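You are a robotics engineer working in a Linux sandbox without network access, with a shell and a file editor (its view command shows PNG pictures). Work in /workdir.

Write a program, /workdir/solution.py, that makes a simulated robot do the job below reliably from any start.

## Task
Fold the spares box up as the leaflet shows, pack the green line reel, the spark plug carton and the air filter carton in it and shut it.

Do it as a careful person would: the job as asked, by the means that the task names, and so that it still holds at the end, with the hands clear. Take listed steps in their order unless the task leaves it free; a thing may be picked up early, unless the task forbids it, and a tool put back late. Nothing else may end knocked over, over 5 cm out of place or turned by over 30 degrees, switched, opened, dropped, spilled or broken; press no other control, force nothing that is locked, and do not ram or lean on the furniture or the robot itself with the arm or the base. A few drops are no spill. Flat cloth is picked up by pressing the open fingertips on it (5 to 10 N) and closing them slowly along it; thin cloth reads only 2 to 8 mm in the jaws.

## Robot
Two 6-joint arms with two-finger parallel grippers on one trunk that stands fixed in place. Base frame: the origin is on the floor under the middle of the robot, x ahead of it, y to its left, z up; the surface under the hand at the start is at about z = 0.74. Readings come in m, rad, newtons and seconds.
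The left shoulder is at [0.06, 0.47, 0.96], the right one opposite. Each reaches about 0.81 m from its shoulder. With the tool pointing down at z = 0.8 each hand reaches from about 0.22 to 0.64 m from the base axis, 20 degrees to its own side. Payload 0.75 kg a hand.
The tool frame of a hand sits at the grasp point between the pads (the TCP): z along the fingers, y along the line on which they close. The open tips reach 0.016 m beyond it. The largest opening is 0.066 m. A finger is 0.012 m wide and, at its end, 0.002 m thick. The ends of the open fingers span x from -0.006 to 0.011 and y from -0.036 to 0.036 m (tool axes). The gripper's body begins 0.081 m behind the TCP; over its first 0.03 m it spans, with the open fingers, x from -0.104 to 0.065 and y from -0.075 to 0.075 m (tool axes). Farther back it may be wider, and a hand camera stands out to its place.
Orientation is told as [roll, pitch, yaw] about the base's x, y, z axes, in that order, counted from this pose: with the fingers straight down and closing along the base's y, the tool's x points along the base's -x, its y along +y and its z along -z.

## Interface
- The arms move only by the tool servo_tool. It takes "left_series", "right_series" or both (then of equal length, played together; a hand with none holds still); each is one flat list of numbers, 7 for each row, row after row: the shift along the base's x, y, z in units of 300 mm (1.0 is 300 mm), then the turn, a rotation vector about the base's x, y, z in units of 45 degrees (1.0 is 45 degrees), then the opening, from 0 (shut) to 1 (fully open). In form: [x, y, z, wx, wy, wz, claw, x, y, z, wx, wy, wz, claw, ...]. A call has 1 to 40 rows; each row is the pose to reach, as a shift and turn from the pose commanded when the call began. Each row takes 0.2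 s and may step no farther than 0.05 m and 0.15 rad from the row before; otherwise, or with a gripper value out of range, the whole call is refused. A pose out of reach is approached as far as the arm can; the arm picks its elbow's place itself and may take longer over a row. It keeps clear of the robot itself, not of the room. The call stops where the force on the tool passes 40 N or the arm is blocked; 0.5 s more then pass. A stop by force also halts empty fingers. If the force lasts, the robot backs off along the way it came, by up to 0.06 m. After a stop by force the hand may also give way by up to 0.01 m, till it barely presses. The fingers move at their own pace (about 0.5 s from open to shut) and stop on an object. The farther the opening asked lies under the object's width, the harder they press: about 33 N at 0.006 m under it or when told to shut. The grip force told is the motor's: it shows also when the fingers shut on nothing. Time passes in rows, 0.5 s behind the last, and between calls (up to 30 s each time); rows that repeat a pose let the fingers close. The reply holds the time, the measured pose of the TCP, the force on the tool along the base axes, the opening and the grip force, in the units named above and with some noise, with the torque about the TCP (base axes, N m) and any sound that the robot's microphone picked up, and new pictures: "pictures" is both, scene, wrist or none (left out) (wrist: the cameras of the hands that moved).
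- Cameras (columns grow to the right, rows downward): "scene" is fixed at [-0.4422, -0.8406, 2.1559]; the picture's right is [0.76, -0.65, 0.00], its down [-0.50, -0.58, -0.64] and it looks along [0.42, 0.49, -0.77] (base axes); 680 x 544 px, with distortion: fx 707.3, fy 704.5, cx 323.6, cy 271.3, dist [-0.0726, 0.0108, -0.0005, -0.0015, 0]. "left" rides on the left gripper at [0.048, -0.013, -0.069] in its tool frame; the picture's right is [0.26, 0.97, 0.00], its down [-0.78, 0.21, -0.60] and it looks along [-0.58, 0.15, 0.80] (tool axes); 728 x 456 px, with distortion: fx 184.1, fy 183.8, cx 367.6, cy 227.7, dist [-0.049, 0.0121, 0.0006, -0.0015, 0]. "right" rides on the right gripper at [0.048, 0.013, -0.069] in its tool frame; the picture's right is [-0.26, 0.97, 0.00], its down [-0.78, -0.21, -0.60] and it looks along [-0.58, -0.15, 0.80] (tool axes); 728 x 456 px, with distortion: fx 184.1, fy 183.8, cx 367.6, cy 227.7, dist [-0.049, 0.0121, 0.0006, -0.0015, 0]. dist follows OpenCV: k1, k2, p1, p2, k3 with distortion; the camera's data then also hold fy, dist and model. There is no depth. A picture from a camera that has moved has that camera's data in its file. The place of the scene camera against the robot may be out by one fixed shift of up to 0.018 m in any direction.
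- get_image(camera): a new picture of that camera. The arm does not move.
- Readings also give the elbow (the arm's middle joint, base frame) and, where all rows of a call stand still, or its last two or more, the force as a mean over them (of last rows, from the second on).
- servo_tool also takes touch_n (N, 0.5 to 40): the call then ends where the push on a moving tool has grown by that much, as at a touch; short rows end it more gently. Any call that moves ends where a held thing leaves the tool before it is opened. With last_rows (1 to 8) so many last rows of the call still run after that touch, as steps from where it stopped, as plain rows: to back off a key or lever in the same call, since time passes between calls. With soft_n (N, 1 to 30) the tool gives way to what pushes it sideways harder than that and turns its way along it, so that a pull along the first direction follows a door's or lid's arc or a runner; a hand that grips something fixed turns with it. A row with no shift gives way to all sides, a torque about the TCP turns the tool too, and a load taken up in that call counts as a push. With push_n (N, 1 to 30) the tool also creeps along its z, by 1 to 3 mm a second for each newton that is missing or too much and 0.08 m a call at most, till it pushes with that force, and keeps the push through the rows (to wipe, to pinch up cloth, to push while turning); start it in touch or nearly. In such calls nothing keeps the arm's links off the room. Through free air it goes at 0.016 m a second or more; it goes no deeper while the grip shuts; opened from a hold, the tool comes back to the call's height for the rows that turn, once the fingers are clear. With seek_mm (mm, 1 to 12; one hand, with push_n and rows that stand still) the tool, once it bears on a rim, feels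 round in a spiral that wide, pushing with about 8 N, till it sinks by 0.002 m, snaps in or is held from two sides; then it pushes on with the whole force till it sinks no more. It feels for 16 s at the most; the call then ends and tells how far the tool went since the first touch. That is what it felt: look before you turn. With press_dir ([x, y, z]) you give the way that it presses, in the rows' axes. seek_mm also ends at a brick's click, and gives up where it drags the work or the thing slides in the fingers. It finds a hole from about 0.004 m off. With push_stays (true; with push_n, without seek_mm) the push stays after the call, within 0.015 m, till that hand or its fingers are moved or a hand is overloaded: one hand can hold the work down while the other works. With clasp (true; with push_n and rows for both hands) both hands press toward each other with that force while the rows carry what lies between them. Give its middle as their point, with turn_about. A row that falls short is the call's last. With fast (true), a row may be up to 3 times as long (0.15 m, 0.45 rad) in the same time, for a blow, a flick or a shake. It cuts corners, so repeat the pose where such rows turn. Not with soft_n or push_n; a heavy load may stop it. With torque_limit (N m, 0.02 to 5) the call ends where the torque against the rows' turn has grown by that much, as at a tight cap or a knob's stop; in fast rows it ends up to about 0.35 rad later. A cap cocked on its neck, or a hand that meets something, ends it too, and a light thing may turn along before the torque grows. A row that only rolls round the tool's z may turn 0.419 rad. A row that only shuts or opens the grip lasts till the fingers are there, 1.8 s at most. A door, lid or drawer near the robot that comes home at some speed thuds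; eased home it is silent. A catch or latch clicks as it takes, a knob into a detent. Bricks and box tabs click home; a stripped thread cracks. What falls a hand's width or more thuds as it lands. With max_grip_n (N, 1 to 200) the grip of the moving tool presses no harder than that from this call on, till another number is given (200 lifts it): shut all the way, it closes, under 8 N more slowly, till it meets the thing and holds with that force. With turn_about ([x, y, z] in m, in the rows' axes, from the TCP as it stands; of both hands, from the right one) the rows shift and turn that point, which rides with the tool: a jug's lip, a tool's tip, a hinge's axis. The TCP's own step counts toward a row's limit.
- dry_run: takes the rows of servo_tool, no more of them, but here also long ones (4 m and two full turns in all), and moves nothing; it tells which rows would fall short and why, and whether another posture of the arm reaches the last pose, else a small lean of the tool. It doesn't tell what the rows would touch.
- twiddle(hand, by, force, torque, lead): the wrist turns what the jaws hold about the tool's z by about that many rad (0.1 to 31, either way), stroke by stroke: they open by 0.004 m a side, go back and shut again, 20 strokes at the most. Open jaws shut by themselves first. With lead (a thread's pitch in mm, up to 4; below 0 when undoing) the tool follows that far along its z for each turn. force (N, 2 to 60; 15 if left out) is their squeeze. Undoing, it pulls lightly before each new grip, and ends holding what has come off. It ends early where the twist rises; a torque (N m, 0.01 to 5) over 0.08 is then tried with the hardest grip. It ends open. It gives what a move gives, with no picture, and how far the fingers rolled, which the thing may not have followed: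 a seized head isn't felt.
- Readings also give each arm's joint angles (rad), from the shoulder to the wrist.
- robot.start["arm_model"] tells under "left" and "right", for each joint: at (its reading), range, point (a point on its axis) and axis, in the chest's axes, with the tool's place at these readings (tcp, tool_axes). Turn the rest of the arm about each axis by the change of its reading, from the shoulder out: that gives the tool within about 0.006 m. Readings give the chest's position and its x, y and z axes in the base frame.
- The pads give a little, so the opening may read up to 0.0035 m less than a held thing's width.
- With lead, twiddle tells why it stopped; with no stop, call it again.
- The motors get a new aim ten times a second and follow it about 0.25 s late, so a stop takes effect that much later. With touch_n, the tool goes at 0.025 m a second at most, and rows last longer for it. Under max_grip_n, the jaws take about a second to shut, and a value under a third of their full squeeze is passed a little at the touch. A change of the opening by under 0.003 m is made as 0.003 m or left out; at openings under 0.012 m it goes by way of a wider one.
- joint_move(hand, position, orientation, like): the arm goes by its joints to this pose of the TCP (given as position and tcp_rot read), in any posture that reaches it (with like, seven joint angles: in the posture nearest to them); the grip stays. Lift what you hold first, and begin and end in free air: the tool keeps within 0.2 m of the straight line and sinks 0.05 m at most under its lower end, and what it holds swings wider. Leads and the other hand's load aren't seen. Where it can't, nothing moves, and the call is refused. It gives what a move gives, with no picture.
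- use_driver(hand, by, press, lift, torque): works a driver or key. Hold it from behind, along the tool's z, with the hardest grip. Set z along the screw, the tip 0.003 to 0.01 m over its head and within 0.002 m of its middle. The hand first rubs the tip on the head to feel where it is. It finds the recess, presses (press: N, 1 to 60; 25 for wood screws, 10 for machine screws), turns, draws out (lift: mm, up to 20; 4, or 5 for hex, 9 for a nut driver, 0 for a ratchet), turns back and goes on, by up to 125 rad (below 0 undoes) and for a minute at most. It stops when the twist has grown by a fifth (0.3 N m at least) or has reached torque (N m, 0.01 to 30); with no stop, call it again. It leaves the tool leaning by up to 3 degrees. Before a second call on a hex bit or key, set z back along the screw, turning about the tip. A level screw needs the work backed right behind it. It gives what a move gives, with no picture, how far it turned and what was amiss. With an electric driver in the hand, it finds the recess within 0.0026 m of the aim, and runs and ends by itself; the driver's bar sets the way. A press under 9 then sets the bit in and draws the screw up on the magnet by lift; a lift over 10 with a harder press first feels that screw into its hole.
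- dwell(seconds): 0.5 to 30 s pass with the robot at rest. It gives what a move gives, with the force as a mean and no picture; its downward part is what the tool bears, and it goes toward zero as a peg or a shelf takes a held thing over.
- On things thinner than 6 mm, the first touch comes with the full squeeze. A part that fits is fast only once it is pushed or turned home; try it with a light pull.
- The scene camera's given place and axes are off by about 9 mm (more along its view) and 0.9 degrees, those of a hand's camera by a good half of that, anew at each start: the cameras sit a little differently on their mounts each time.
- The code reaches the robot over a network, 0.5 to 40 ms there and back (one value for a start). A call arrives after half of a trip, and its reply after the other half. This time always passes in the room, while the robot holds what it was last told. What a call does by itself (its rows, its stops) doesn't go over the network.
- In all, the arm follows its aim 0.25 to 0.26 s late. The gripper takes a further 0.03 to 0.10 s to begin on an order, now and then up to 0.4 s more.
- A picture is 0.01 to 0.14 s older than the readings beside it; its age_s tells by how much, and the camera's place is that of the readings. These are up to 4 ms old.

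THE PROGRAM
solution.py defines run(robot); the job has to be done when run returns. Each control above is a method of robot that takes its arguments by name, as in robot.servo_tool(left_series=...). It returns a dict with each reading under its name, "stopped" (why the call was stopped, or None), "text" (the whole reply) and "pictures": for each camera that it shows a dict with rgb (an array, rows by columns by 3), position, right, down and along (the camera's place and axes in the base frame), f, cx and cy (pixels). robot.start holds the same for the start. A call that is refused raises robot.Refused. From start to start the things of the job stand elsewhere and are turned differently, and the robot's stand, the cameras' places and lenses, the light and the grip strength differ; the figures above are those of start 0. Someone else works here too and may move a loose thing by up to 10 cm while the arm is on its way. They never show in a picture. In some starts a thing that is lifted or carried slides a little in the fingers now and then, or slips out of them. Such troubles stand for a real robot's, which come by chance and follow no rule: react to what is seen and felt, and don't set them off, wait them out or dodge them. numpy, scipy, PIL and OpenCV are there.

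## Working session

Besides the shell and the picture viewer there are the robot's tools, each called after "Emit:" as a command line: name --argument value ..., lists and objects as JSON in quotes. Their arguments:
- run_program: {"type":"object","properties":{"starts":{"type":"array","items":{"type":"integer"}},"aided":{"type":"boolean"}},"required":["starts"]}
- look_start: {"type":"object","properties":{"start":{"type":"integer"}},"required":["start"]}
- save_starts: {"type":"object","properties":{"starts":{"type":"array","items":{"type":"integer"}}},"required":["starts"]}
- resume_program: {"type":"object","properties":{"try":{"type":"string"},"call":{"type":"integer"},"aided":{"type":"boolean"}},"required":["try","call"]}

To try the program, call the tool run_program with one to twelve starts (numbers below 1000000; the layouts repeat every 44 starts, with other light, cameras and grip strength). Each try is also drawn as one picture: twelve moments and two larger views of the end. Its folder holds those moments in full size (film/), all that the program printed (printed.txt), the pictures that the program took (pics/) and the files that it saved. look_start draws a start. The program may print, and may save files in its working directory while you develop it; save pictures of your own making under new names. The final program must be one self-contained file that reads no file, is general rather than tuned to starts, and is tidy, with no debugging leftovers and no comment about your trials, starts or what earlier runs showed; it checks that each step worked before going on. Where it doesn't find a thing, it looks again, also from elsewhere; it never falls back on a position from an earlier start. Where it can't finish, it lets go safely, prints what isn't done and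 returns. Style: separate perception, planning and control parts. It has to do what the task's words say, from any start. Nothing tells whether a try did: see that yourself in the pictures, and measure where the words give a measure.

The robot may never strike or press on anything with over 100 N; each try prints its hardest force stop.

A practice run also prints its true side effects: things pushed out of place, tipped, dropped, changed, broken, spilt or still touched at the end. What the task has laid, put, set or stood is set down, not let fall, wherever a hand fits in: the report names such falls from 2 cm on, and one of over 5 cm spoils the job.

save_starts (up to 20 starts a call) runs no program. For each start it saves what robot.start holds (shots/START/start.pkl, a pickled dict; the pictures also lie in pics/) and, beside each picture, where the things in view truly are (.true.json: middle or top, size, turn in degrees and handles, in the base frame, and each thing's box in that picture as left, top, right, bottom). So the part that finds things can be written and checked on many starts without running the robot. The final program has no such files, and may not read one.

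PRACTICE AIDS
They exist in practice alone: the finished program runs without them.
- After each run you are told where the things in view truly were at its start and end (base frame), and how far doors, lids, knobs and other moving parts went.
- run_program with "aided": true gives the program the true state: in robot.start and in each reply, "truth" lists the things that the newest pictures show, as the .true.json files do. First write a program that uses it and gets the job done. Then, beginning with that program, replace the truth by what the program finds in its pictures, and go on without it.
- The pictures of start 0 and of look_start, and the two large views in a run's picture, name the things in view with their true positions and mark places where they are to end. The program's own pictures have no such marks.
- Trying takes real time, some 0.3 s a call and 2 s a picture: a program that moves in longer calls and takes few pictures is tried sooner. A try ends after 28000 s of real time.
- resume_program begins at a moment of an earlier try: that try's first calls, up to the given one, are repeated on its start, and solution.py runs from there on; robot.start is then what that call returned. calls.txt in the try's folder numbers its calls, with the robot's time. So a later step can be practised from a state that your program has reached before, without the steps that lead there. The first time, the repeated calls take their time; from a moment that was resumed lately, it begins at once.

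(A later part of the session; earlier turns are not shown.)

```bash
cd /workdir && cat p/5_job.py
```

```text
# ======================================================================================================
# Control: the job
# ======================================================================================================

class Job:
    """Folds, packs and shuts; each step is checked by sight and is tried again if it fell short."""

    TRIES = 4

    def __init__(self, robot):
        self.rig, self.room, self.spares, self.line = Rig(robot), None, {}, None
        self.folds = {Side: self.bend, Bend: self.bend, Ear: self.swing_ear, FrontWall: self.roll_front,
                      BackWall: self.raise_back}

    @property
    def angles(self):
        return self.rig.belief.angles

    def tasks(self):
        """What is to be done, in order: a name, and an action that takes the number of earlier tries."""
        tasks = [('finding the box and the spares', self.survey), ('making room for the box', self.clear_table)]
        for k, step in enumerate(FOLDS):
            tasks.append((f'folding the {step.name}', lambda tries, k=k: self.fold(FOLDS[k:], tries)))
        for k, name in enumerate(SLOTS):
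            tasks.append((f'packing the {name}', lambda tries, k=k: self.pack(list(SLOTS)[:k + 1])))
        return tasks + [('shutting the box', self.shut)]

    def carry_out(self, tasks):
        for k, (_, action) in enumerate(tasks):
            for tries in range(self.TRIES):
                try:
                    action(tries)
                    break
                except Trouble as trouble:
                    reason = trouble
                    self.withdraw()
            else:
                print(f'Not done ({reason}):', ', '.join(name for name, _ in tasks[k:]))
                return

    def withdraw(self):
        """Lets go and takes both hands clear, the one that does not hold the box down first."""
        rig = self.rig
        for hand in sorted(HANDS, key=lambda hand: hand == rig.holder) * 2:
            arm = rig.arms[hand]
            try:
                if hand != rig.holder and rig.is_low(hand):
                    rig.lift(hand, width=min(arm.width + 14, FULL_OPENING))
                rig.rest(hand)
            except Trouble:
                continue
        rig.belief.unsettle()

    # Looking about

    def survey(self, tries):
        rig, views = self.rig, {hand: [] for hand in HANDS}
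        for far in (0, 1):
            for hand in sorted(HANDS, key=lambda hand: -OWN_SIDE[hand] * rig.arms[hand].pose[1, 3]):
                arm, target = rig.arms[hand], raised(survey_way(hand, far), 20 * tries)
                if arm.astray:
                    rig.jump(hand, arm.kinematics.posture(target.pose, arm.q)[0])
                rig.move({hand: [target]}, rig.WORLD, free=True)
            for hand in HANDS:
                views[hand].append(rig.picture(hand))
        if min(rig.cameras[hand].calibrate(views[hand]) for hand in HANDS) < 0.82 - 0.1 * tries:
            raise Trouble('the fingers are not to be made out')
        views = views['right'] + views['left']
        anywhere = grid(np.arange(0.26, 0.58, 0.015), np.arange(-0.375, 0.38, 0.015), np.radians(np.arange(-180, 180, 7.5)))
        belief, support = locate_box(Belief(), views, anywhere)
        if support < 250:
            raise Trouble('the box is not to be seen')
        if np.cos(belief.place[2]) < -0.1:
            self.take_mirror_image()
            return self.survey(tries)
        rig.table = TableMap(belief, views)
        rig.belief, self.room = belief, Room(rig.table, {hand: arm.kinematics for hand, arm in rig.arms.items()})
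        self.spares = {}
        self.spot_spares(views)
        for name in set(SLOTS) - set(self.spares):
            self.seek(name)
        rig.table.discount(self.spares)
        self.line = self.room.front_line(FOLDS, self.angles, belief.place) + 0.07

    def take_mirror_image(self):
        """The folds are laid out for a front wall that faces left; otherwise the hands swap their parts."""
        self.rig = Rig(Mirror(self.rig.robot))
        self.rig.dwell(0.5)

    def spot_spares(self, views, names=SLOTS):
        """Notes the spares that these pictures show whole, and returns their names."""
        seen = []
        for name in names:
            sightings = [see_spare(self.rig.belief, view, name, self.rig.table) for view in views]
            place, misfit = min(filter(None, sightings), key=lambda sighting: sighting[1], default=(None, 1))
            if misfit < 3.5 * MM:
                self.spares[name] = place
                seen.append(name)
        return seen

    def seek(self, name):
        """Looks for a spare from one place after another."""
        rig = self.rig
        for hand, target in seeking_ways(self.spares[name][:2, 3] if name in self.spares else vec(0.4, 0.15)):
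            if rig.arms[OTHER[hand]].pose[1, 3] * OWN_SIDE[hand] > -0.1:
                rig.rest(OTHER[hand])
            rig.move({hand: [target]}, rig.WORLD, free=True)
            if self.spot_spares([rig.picture(hand)], [name]):
                return
        raise Trouble(f'the {name} is not to be seen')

    # Moving things

    def carry(self, name, plan, height):
        """Takes a spare where plan(carrier) says, lifted by a height; returns whether there was a way to."""
        for _ in range(4):
            carry = plan(Carrier(self.room, self.rig.belief, self.spares, name))
            if carry is None:
                return False
            if self.close_in(carry):
                self.pick_up(carry)
                try:
                    self.put_down(carry, height)
                except Trouble:
                    self.put_back(carry, height)
                    raise
                return True
        raise Trouble(f'the {name} keeps moving')

    def close_in(self, carry):
        """Comes down over a spare with a look at it from two heights; returns whether it is still in its place."""
        rig, (hand, name, grip, *_) = self.rig, carry
        if self.spares[name][1, 3] * OWN_SIDE[hand] < 0 and not is_packed(rig.belief.box, name, self.spares[name]):
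            rig.move({OTHER[hand]: [aside_way(OTHER[hand])]}, rig.WORLD, free=True)
        else:
            rig.rest(OTHER[hand])
        for hover in (85, 30):
            before = self.spares[name]
            rig.move({hand: [raised(grip, hover, FULL_OPENING)]}, before, free=True)
            seen = self.spot_spares([rig.picture(hand)], [name])
            if not seen and hover == 85:
                self.seek(name)
                rig.move({hand: [raised(grip, hover, FULL_OPENING)]}, before, free=True)
            self.spares[name] = nearest_alike(name, self.spares[name], before)
            shift, turn = gap(before, self.spares[name])
            if shift > 0.012 or turn > 0.15:
                rig.move({hand: [raised(grip, 85, FULL_OPENING)]}, before, free=True)
                return False
        return True

    def is_held(self, carry):
        return abs(self.rig.arms[carry.hand].width - carry.size) < 6

    def pick_up(self, carry):
        rig, (hand, name, grip, *_) = self.rig, carry
        rig.settle(hand, raised(grip, 22), self.spares[name])
        rig.move({hand: [grip]}, self.spares[name], step=8)
        rig.set_fingers(hand, 0, 6, max_grip_n=7)
        if not self.is_held(carry):
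            raise Trouble(f'the {name} is not between the fingers')

    def put_down(self, carry, height):
        rig, (hand, name, grip, size, target) = self.rig, carry
        end, width = in_frame(target, grip._replace(width=0)), min(size + 10, FULL_OPENING)
        start = rig.here(hand)
        start = raised(start, height + (end.pose[2, 3] - start.pose[2, 3]) / MM)
        rig.move({hand: [start, raised(end, height)]}, rig.WORLD, step=20, free=True)
        if not self.is_held(carry):
            raise Trouble(f'the {name} slipped out')
        rig.settle(hand, raised(end, height), rig.WORLD)
        rig.move({hand: [raised(end, 12)]}, rig.WORLD, step=12)
        rig.move({hand: [raised(end, -2)]}, rig.WORLD, step=4)
        self.spares[name] = target
        rig.set_fingers(hand, width, max_grip_n=200)
        rig.move({hand: [raised(end, 25, width), raised(end, 85, width)]}, rig.WORLD, step=15)

    def put_back(self, carry, height):
        """If the spare is still in the fingers after a carry went wrong, sets it down where it was taken."""
        self.rig.dwell(0.5)
        if self.is_held(carry):
            self.rig.lift(carry.hand, 0)
            self.put_down(carry._replace(target=self.spares[carry.name]), height)

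    def park(self, name, line):
        """Takes a spare to the left of a line; if the left hand cannot get at it, the right one brings it nearer."""
        if not (self.carry(name, lambda carrier: carrier.beyond(line), 35) or self.carry(name, Carrier.within_reach, 35)):
            raise Trouble(f'there is no way to move the {name}')

    def in_the_way(self, leeway=0):
        return [name for name, place in self.spares.items() if place[1, 3] < self.line - leeway]

    def clear_table(self, tries):
        """Moves the spares that lie where the box has to go, the nearest to the left shoulder first."""
        rig = self.rig
        for _ in range(8):
            rig.rest(*HANDS)
            self.spot_spares(rig.look(*HANDS))
            if not self.in_the_way():
                return
            shoulder = rig.arms['left'].kinematics.shoulder
            self.park(min(self.in_the_way(), key=lambda name: np.linalg.norm(self.spares[name][:3, 3] - shoulder)),
                      self.line + 0.015)
        raise Trouble('the spares stay in the way')

    def drag(self, place):
        """Slides the box to a place with one fingertip of each hand, stretch by stretch."""
        rig, spots = self.rig, drag_spots(self.angles)
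        goal = level_frame(*place, rig.belief.box[2, 3])
        stances = {hand: self.room.drag_stance(hand, np.array([apply(box, spot * MM) for box in (rig.belief.box, goal)]))
                   for hand, spot in spots.items()}

        def on_spot(hand):
            return way(apply(rig.belief.box, spots[hand] * MM) / MM, stances[hand])

        def tips():
            return {hand: apply(rig.tool(hand), TIP) for hand in HANDS}

        for hand in HANDS:
            rig.arrive(hand, in_frame(inverse(rig.belief.box), raised(on_spot(hand), 75, 40)))
        rig.land({hand: on_spot(hand) for hand in HANDS}, rig.WORLD)
        box, pressure = rig.belief.box, -UP * 12
        rig.move({hand: [way(tip / MM, stances[hand], force=pressure)] for hand, tip in tips().items()}, rig.WORLD, step=5)
        spots = {hand: apply(inverse(box), tip) for hand, tip in tips().items()}
        travel = max(np.linalg.norm(apply(goal, spot) - apply(box, spot)) for spot in spots.values())
        for k, share in enumerate([*sweep(0, 1, 0.035 / travel), 1, 1]):
            ways, shorts = {}, []
            for hand, tip in tips().items():
                arm, short = rig.arms[hand], (apply(between(box, goal, share), spots[hand]) - tip) * (1, 1, 0)
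                pull = arm.kinematics.push(arm.q, arm.aim) * (1, 1, 0) if k else 4 * unit(short)
                ways[hand] = [way((tip + short) / MM, stances[hand], force=np.clip(pull, -9, 9) + pressure)]
                shorts.append(np.linalg.norm(short))
            if max(shorts) > 0.004:
                rig.move(ways, rig.WORLD, step=10)
        rig.let_go(*HANDS)
        rig.belief.expect_place(place)
        rig.rest(*HANDS)
        rig.look(*HANDS)

    # Folding

    def fold(self, steps, tries):
        rig, step = self.rig, steps[0]
        if tries:
            rig.rest(*HANDS, focus=step.focus)
            rig.look(*HANDS, outcomes=step.outcomes())
            if step.done(self.angles):
                return
        if self.in_the_way(0.04):
            self.clear_table(tries)
        for _ in range(3):
            place = self.room.place_for(steps, self.angles, rig.belief.place, self.spares)
            if place is None:
                break
            self.drag(place)
        holder, target = step.hold
        rig.arrive(holder, raised(target, max(80 - apply(target.pose, TIP)[2] / MM, 50)))
        rig.press(holder, target)
        rig.belief.unsettle()
        self.folds[type(step)](step, tries)
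        rig.rest(step.hand, holder, focus=step.focus)
        self.check(step)

    def check(self, step):
        self.rig.belief.unsettle()
        self.spot_spares(self.rig.look(*HANDS, outcomes=step.outcomes(), credit=300))
        if not step.done(self.angles):
            raise Trouble(f'the {step.name} sprang back')

    def flick(self, step):
        """Lifts the panel's edge until a finger gets under it, harder each time."""
        rig, hand = self.rig, step.hand
        rig.arrive(hand, step.hover())
        for push in (15, 17, 19, 21, None):
            distance, height = edge = step.edge(self.angles)
            if height > step.ENOUGH:
                return
            if push is None:
                raise Trouble('an edge will not lift')
            rig.settle(hand, step.at(distance + 5, height + 8))
            for depth in (0.5, 4.5):
                if rig.arms[hand].load < 11:
                    rig.move({hand: [step.at(distance + 4, -depth)]}, step=4)
            floor = max(rig.tip(hand, step.finger)[2], -4)
            rig.move({hand: step.preload(distance, floor, push)}, step=8, hold=step.counter(push))
            touch = vec(step.place_of(rig.tip(hand, step.finger))[0], floor)
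            if touch[0] > distance - 15:
                rig.move({hand: step.lifting(edge, touch, push)}, step=8)
            rig.move({hand: step.leaving()}, step=15, hold=step.counter(0))
            rig.belief.unsettle()
            rig.arrive(hand, step.overlook(), step.lifted_outcomes())

    def bend(self, step, tries):
        rig, peak = self.rig, min(step.peak + step.farther * tries, 176)
        self.flick(step)
        distance, height = step.edge(self.angles)
        rig.settle(step.hand, step.at(distance + 7, height + 8))
        rig.move({step.hand: step.sweep_over(self.angles, peak)}, step=8, hold=step.counter(5))
        rig.dwell(5)
        rig.move({step.hand: step.let_go(peak)})

    def swing_ear(self, step, tries):
        rig, hand, peak = self.rig, step.hand, min(step.peak + 5 * tries, 174)
        rig.arrive(hand, raised(step.at(self.angles[step.side], max(self.angles[step.crease], 8), step.OPENING), 55))
        side, angle, free = self.angles[step.side], max(self.angles[step.crease], 8), step.result[step.crease]
        rig.settle(hand, step.at(side, angle, step.OPENING))
        if not 0.8 < rig.set_fingers(hand, 0) < 7:
            raise Trouble('an ear is not between the fingers')
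        side = np.clip(side, 84, 89)
        rig.move({hand: [step.at(side, a) for a in sweep(angle, peak, 7)]}, turn=0.135)
        rig.dwell(4)
        loose = step.at(side, free, 25)
        rig.move({hand: [step.at(side, a) for a in sweep(peak, free, 7)] + [loose] * 3 + [raised(loose, 55)]}, turn=0.135)

    def crease_front(self, step):
        rig = self.rig
        if step.edge(self.angles)[1] < 16:
            self.flick(step)
        rig.arrive('left', step.reaching(self.angles)[0])
        _, beside, under, grip = step.reaching(self.angles)
        rig.settle('left', beside)
        rig.move({'left': [under, under, grip]}, step=7)
        if not 0.8 < rig.set_fingers('left', 0) < 7:
            raise Trouble('the inner wall is not between the fingers')
        rig.move({'left': step.creasing()}, step=8, turn=0.13)
        rig.dwell(2)
        if rig.arms['left'].width < 0.8:
            raise Trouble('the inner wall slipped out')
        rig.move({'left': step.releasing()}, step=15)
        rig.belief.expect_angles(step.bent(*step.CREASED), 2)
        rig.belief.unsettle()

    def roll_front(self, step, tries):
        rig = self.rig
        if not step.is_creased(self.angles):
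            self.crease_front(step)
        rig.arrive('left', step.entry(self.angles)[0])
        rig.settle('left', step.entry(self.angles)[1])
        rig.move({'left': step.rise(self.angles) + step.roll()}, step=7, loose=True)
        rig.arms['left'].opening = 0
        rig.move({'left': step.pinch()}, turn=0.05, loose=True)
        if not 6.5 < rig.set_fingers('left', 0, 2, max_grip_n=10) < 12:
            raise Trouble('the front wall is not pinched double')
        rig.belief.expect_angles(step.bent(90, 60, 119))
        rig.let_go('right', height=90)
        self.latch_front(step)

    def latch_front(self, step):
        """The right hand presses on the ridge until the tabs click, and on after the left one has let go."""
        rig = self.rig
        rig.arrive('right', step.on_ridge(85, width=50))
        rig.settle('right', step.on_ridge(57))
        clicks, press = rig.clicks, 6

        def may_press():
            return press < 58 and rig.arms['right'].load < 33 and rig.tip('right')[2] > 38

        while rig.clicks == clicks and may_press():
            press += 4
            rig.move({'right': [step.on_ridge(47, press)] * 2}, step=6)
        rig.set_fingers('left', 24, max_grip_n=200)
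        for more in (4, 8, 12):
            if may_press():
                rig.move({'right': [step.on_ridge(47, press + more)] * 2}, step=6)
        rig.move({'right': [step.on_ridge(47), step.on_ridge(90)]}, step=15)
        rig.rest('right')
        rig.lift('left')

    def raise_back(self, step, tries):
        rig = self.rig
        if self.angles['lid'] < 18:
            rig.arrive('right', step.on_flap(self.angles, self.angles['lid'], 40, 70))
            angles = self.angles
            rig.settle('right', step.on_flap(angles, angles['lid'], 22))
            if not 0.8 < rig.set_fingers('right', 0) < 7:
                raise Trouble('the flap is not between the fingers')
            rig.move({'right': step.lift(angles)}, step=15)
            rig.dwell(3)
            rig.move({'right': step.lower(angles)}, step=20)
            rig.belief.expect_angles({'back': 1, 'lid': 23})
        rig.move({'right': step.round_lid(self.angles)}, free=True)
        rig.move({'right': step.creep_under(self.angles)}, step=10)
        rig.move({'right': step.lever()}, step=6)
        rig.dwell(4)
        rig.move({'right': step.let_go() + step.round_lid(step.result)[::-1]}, step=20)

    # Packing and shutting

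    def pack(self, names):
        """Packs the last of these spares, and sees that the others are still in the box."""
        rig = self.rig
        for _ in range(4):
            rig.rest(*HANDS)
            if names[-1] not in self.spot_spares(rig.look(*HANDS)):
                self.seek(names[-1])
            outside = [name for name in names if not is_packed(rig.belief.box, name, self.spares[name])]
            if not outside:
                return
            if not self.carry(outside[0], Carrier.in_box, 62):
                self.park(outside[0], rig.belief.place[1] + 0.15)
        raise Trouble(f'the {outside[0]} is not in the box')

    def shut(self, tries):
        rig, step = self.rig, Shut()
        rig.look(*HANDS, outcomes=step.outcomes())
        if step.done(self.angles):
            return
        rig.arrive('left', step.guide(110, 70, 45, 40))
        rig.settle('left', step.guide(82, 40, 52, 16))
        rig.move({'left': [step.guide(72.5, 40, 52, 16)]}, step=4)
        rig.move({'right': [step.approach(self.angles, 70)]}, free=True)
        rig.settle('right', step.approach(self.angles, 8))
        rig.move({'right': step.swing(self.angles)}, step=5)
        rig.move({'left': [step.guide(72.5, 40, 30, 17)]}, turn=0.08, loose=True)
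        for tilt, lid, press in ((18, 63, 1), (18, 69, 4), (24, 75, 8), (28, 82, 12), (30, 86, 16), (30, 88, 20)):
            rig.move({'left': [step.guide(72.5, 40, tilt, 15 + tilt / 15)], 'right': [step.pressing(lid, press)] * 3},
                     step=3, turn=0.05, loose=True)
            if lid > 80 and step.is_down(rig.tip('right'), 81):
                break
        else:
            raise Trouble('the flap does not go in')
        rig.move({'left': [step.guide(82, 46, 40, 17), step.guide(95, 60, 40, 17)]}, step=6, loose=True)
        rig.move({'right': [step.pressing(91, 12)] * 2}, step=5)
        if not step.is_down(rig.tip('right'), 85):
            raise Trouble('the flap rests on the front wall')
        rig.move({'left': [step.guide(80, 75, 30), step.on_top(70)]})
        rig.move({'left': [step.on_top(48, 12)] * 3}, step=5)
        rig.move({'right': [step.pressing(91, 0), raised(step.pressing(91, 0), 60)]}, step=15)
        rig.move({'left': [step.on_top(48), step.on_top(100)]}, step=10)
        rig.rest(*HANDS)
        rig.dwell(5)
        self.check(step)


def run(robot):
    job = Job(robot)
    job.carry_out(job.tasks())
```

```bash
cd /workdir && cat dev/aid.py; cat lg.sh; cat ed.py
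```

```text
# ---- development layer (never part of the final program)
import pickle, time, traceback, os, re
np.set_printoptions(precision=1, suppress=True, linewidth=200)
ALIAS={}
class D:
    t=0; n=0; ang={}; things={}; task=''; looks=[]; snaps={}; log=None; fresh=set(); rig=None; pics=0
def dlog(*a):
    print('%4d %6.1f'%(D.n,D.t),*a,file=D.log,flush=True)
def say(*a):
    dlog(*a); print(D.n,*a)
def tname(n):
    n=n[11:]; w='far ' if n.startswith('left') else 'near ' if n.startswith('right') else ''
    if w: n=n.split(' ',1)[1]
    return w+{'front wall':'front','wall top':'top','inner wall':'inner','back wall':'back','lid flap':'flap','lid wing':'wing'}.get(n,n)
def short(n): return ''.join(w[0] for w in n.split()).upper() if ' ' in n else n
class Proxy:
    def __init__(s,r): s.r=r; s.Refused=r.Refused; s.start=r.start
    def __getattr__(s,m):
        def f(**a):
            try: r=getattr(s.r,m)(**a)
            except s.Refused as e: D.n+=1; dlog(m,'REFUSED',str(e)[:300]); raise
            D.n+=1; D.t=r.get('t',D.t); D.fresh=set(); was=dict(D.ang)
            for x in r.get('truth') or []:
                D.things[x['name']]=x
                if 'now' in x: D.ang[tname(x['name'])]=x['now']; D.fresh.add(tname(x['name']))
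            src='>'.join('%s:%d'%(f.name,f.lineno) for f in traceback.extract_stack()[:-1] if f.name not in('f','call','<lambda>','run','<module>','wrapped','move','carry_out','fold') and 'solution' in f.filename)
            if m=='get_image': D.raw=r['pictures'].get(a['camera']); D.pics+=1
            else:
                hs=[h for h in HANDS if h+'_series' in a or a.get('hand')==h]
                dlog(m[:5],src[-36:],*['%s n%d w%.1f F%s'%(h[0],len(a.get(h+'_series',[]))//7,r[h+'_width']*1000,np.round(r[h+'_contact_force']))+(' tip%s'%np.round(apply(inverse(D.rig.belief.box)@D.rig.arms[h].kinematics.forward(np.array(r[h+'_joint angles'])[Kinematics.USED]+D.rig.belief.joint_error(h)),TIP)*1000) if D.rig else '') for h in hs],'H%s'%np.round(r[D.rig.holder+'_contact_force']) if D.rig.holder and D.rig.holder not in hs else '',r.get('heard') or '',' '.join('%s=%.0f'%(short(k),v) for k,v in D.ang.items() if abs(v-was.get(k,0))>.7))
                if r['stopped']: say('STOP',src[-30:],r['stopped'][11:85]); dlog(r['stopped'])
                if r.get('heard'): say('heard',r['heard'])
                for l in r['text'].split('\n'):
                    if 'out of reach' in l: say('REACH',src[-40:],l[:200])
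                if PEEK and re.search(PEEK,src):
                    before=dict(D.ang); fresh=set()
                    for c in PEEKCAM or hs[-1:] or ['right']:
                        p=s.get_image(camera=c)['pictures'][c]['rgb'][...,::-1]; cv2.imwrite('peek%03d_%s.jpg'%(D.n,c),p if c=='scene' else p[::-1,::-1]); fresh|=D.fresh
                    dlog('   peek',true_box(),' '.join('%s=%.0f'%(short(k),D.ang[k]) for k in CREASES if k in fresh and abs(D.ang[k]-before.get(k,0))>.7))
            return r
        return f
def true_box():
    x=D.things.get('spares box'); return None if x is None else (*x['centre'][:2],(x['yaw']+360)%360-180,x['tilt'])
_picture=Rig.picture
def picture(s,hand):
    v=_picture(s,hand); p=dict(D.raw); p['rgb']=cv2.imencode('.png',np.ascontiguousarray(p['rgb']))[1]
    v.rec=dict(n=D.n,hand=hand,q=v.q,pic=p,ang=dict(D.ang),fresh=set(D.fresh),box=true_box(),things={k:x for k,x in D.things.items() if k in SIZES},task=D.task,
               belief=(s.belief.mean.copy(),s.belief.cov.copy()),arms={h:(a.q,a.width) for h,a in s.arms.items()})
    D.looks.append(('pic',v.rec)); return v
Rig.picture=picture
_track=track_box
def track_box(belief,views,table,outcomes=(),*more,**kw):
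    rec=dict(ns=[v.rec['n'] for v in views],prior=(belief.mean.copy(),belief.cov.copy()),outcomes=list(outcomes),task=D.task,more=(more,kw)); D.looks.append(('look',rec))
    fresh=set().union(*[v.rec['fresh'] for v in views])
    if outcomes and not set(outcomes[0])<=fresh:
        n=D.n; D.rig.robot.get_image(camera='scene'); fresh|=D.fresh
    rec['ang']=dict(D.ang); rec['fresh']=fresh; rec['box']=true_box()
    try: b=_track(belief,views,table,outcomes,*more,**kw)
    except Trouble:
        say('LOST',true_box(),belief.place,' '.join('%s %.0f/%.0f'%(short(k),belief.angles[k],D.ang[k]) for k in fresh if abs(belief.angles[k]-D.ang[k])>4))
        if not CHEAT: raise
        b=belief.copy(); b.expect_angles({k:D.ang[k] for k in fresh},1); T=true_box(); b.expect_place((*T[:2],np.radians(T[2])))
        for v in views: b.fit(v)
    rec['post']=(b.mean.copy(),b.cov.copy()); T=true_box()
    if T:
        e=np.r_[(b.place[:2]-T[:2])*1000,(np.degrees(b.place[2])-T[2]+180)%360-180]
        bad={k for k in fresh if abs(b.angles[k]-D.ang[k])>(6 if not outcomes or k not in outcomes[0] else 4)}
        dlog('look',''.join(v.camera.hand[0] for v in views),T,'err',e,' '.join('%s %.0f/%.0f'%(short(k),b.angles[k],D.ang[k]) for k in CREASES if k in fresh and(abs(b.angles[k]-D.ang[k])>2.5 or outcomes and k in outcomes[0])))
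        bad2={k for k in bad if abs(b.angles[k]-D.ang[k])>15 and outcomes and k in outcomes[0]}
        if bad2 or np.abs(e[:2]).max()>20 or abs(e[2])>5: say('off',np.round(e),' '.join('%s %.0f/%.0f'%(short(k),b.angles[k],D.ang[k]) for k in bad2))
        if CHEAT and bad: b.expect_angles({k:D.ang[k] for k in bad},1)
    return b
_drag=Job.drag
def drag(s,place):
    _drag(s,place); say('drag to %.3f %.3f %.0f'%(*place[:2],np.degrees(place[2])),'err',np.round((s.rig.belief.place-place)*(1000,1000,57.3)))
Job.drag=drag
_reflect=Mirror.reflect
def reflect(s,reply):
    r=_reflect(s,reply); r['truth']=[]
    if 'scene' in reply.get('pictures',{}): r['pictures']['scene']=reply['pictures']['scene']
    for x in reply.get('truth') or []:
        x=dict(x); x['name']=re.sub('left|right',lambda m:OTHER[m[0]],x['name'])
        if 'centre' in x: x['centre']=list(x['centre']*s.POINT)
        if 'yaw' in x: x['yaw']=(360-x['yaw'])%360-180 if x['name']=='spares box' else -x['yaw']
        r['truth'].append(x)
    return r
Mirror.reflect=reflect
Mirror.get_image=lambda s,camera: s.reflect(s.robot.get_image(camera=OTHER.get(camera,camera)))
def keep_start(robot):
    D.start={k:v for k,v in robot.start.items() if k!='pictures'}; D.start['pictures']={h:{k:v for k,v in p.items() if k!='rgb'} for h,p in robot.start['pictures'].items()}
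def take_mirror_image(s):
    say('MIRROR'); D.mirror=True; D.ang={}; D.things={}; D.looks=[]; robot=Proxy(Mirror(s.rig.robot.r)); keep_start(robot); D.rig=s.rig=Rig(robot); s.rig.dwell(0.5)
Job.take_mirror_image=take_mirror_image
def snapshot(job):
    r=job.rig
    return pickle.dumps(dict(n=D.n,t=D.t,start=D.start,mirror=D.mirror,ang=D.ang,things=D.things,arms={h:{k:v for k,v in a.__dict__.items() if k!='kinematics'} for h,a in r.arms.items()},
        cams={h:(c.mount,c.table_tint) for h,c in r.cameras.items()},belief=(r.belief.mean,r.belief.cov),table=r.table and r.table.__dict__,clicks=r.clicks,holder=r.holder,
        job={k:v for k,v in job.__dict__.items() if k not in('rig','room','folds')}))
def restore(job,S):
    for a in S['arms'].values(): a['sag']=np.clip(a['sag'],Arm.SAG-Arm.SAG_RANGE,Arm.SAG+Arm.SAG_RANGE)
    r=job.rig; D.n,D.t,D.ang,D.things=S['n'],S['t'],S['ang'],S['things']; r.clicks=S['clicks']; r.holder=S.get('holder'); job.line=0; job.__dict__.update(S['job'])
    for h in HANDS: r.arms[h].__dict__.update(S['arms'][h]); r.cameras[h].mount,r.cameras[h].table_tint=S['cams'][h]
    r.belief.mean,r.belief.cov=S['belief']; r.table=TableMap.__new__(TableMap); r.table.__dict__.update(S['table']); job.room=Room(r.table,{h:a.kinematics for h,a in r.arms.items()})
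def run(robot):
    D.log=open('dev.txt','w'); robot=Proxy(robot); S=None; D.looks=[]; D.snaps={}; D.n=0; D.ang={}; D.things={}; D.mirror=False; D.pics=0
    if RESUME:
        snaps={k:pickle.loads(v) for k,v in pickle.load(open('/workdir/runs/%s/snaps.pkl'%RESUME,'rb')).items()}; t=robot.start.get('t')
        first=max((k for k in snaps if snaps[k]['t']<t+.4 and k[0]!='end'),key=lambda k:snaps[k]['t']); S=snaps[first]; print('resumed',first,S['t'],t)
        if S.get('mirror'): m=Mirror.__new__(Mirror); m.robot,m.Refused=robot.r,robot.Refused; m.start=m.reflect(robot.start); robot=Proxy(m); D.mirror=True
        now=robot.start; robot.start=S['start']
    keep_start(robot); job=Job(robot); D.rig=job.rig
    if S:
        restore(job,S)
        if t>S['t']+.5:
            first=first[0],1; D.n=FIRST or D.n
            for a in job.rig.arms.values(): a.read(now); a.command,a.aim,a.astray,a.opening=a.pose,a.q,True,min(a.width,66)
            job.withdraw()
    def wrap(name,action):
        def wrapped(tries):
            D.task=name; D.snaps[name,tries]=snapshot(job); dlog('==',name,tries); n,t=D.n,D.t; before=dict(D.ang)
            if STOP and STOP in name: raise SystemExit
            try: action(tries+(first[1] if S and name==first[0] else 0))
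            except Trouble as e:
                say('TROUBLE',name[-14:],tries,str(e)[:60],'>'.join('%s:%d'%(f.name,f.lineno) for f in traceback.extract_tb(e.__traceback__)[2:])[-60:])
                if HALT: raise SystemExit
                raise
            finally:
                T=true_box()
                say('%s@%d %ds'%(name.replace('folding the ','').replace('packing the ','')[:14],n,D.t-t),'%.3f %.3f %.0f'%T[:3] if T else '',' '.join('%s=%.0f'%(short(k),v) for k,v in D.ang.items() if abs(v-before.get(k,0))>2.5))
        return name,wrapped
    tasks=[wrap(*t) for t in job.tasks()]
    if S: tasks=tasks[[n for n,_ in tasks].index(ALIAS.get(first[0],first[0])):]
    try: job.carry_out(tasks)
    except SystemExit: pass
    finally:
        D.snaps['end',0]=snapshot(job); pickle.dump(D.snaps,open('snaps.pkl','wb')); pickle.dump(D.looks,open('looks.pkl','wb'))
        say('END t=%d pics=%d'%(D.t,D.pics))
#!/bin/bash
# lg.sh RUN FROM TO
awk -v a=$2 -v b=$3 '$1>=a && $1<=b' runs/$1/dev.txt | sed -E 's/^ *([0-9]+) +[0-9.]+ /\1 /; s/servo //; s/\. +/ /g; s/\.\]/]/g; s/\[ +/[/g; s/ +/ /g' | grep -av "press:\|withdraw\|land:\|settle:\|rest:\|arrive:" | sed -E 's/^([0-9]+) [^ ]*>([a-z_]+:[0-9]+>[a-z_]+:[0-9]+) /\1 \2 /' | cut -c1-170
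P='p/3_planning.py'; C='p/4_control.py'; J='p/5_job.py'; M='p/1_models.py'; V='p/2_perception.py'; A='dev/aid.py'
def sub(f,a,b):
    s=open(f).read(); assert s.count(a)==1,(f,a,s.count(a)); open(f,'w').write(s.replace(a,b))
def span(f,a,b,new):
    s=open(f).read(); i=s.index(a); j=s.index(b,i+1); open(f,'w').write(s[:i]+new+s[j:])
```

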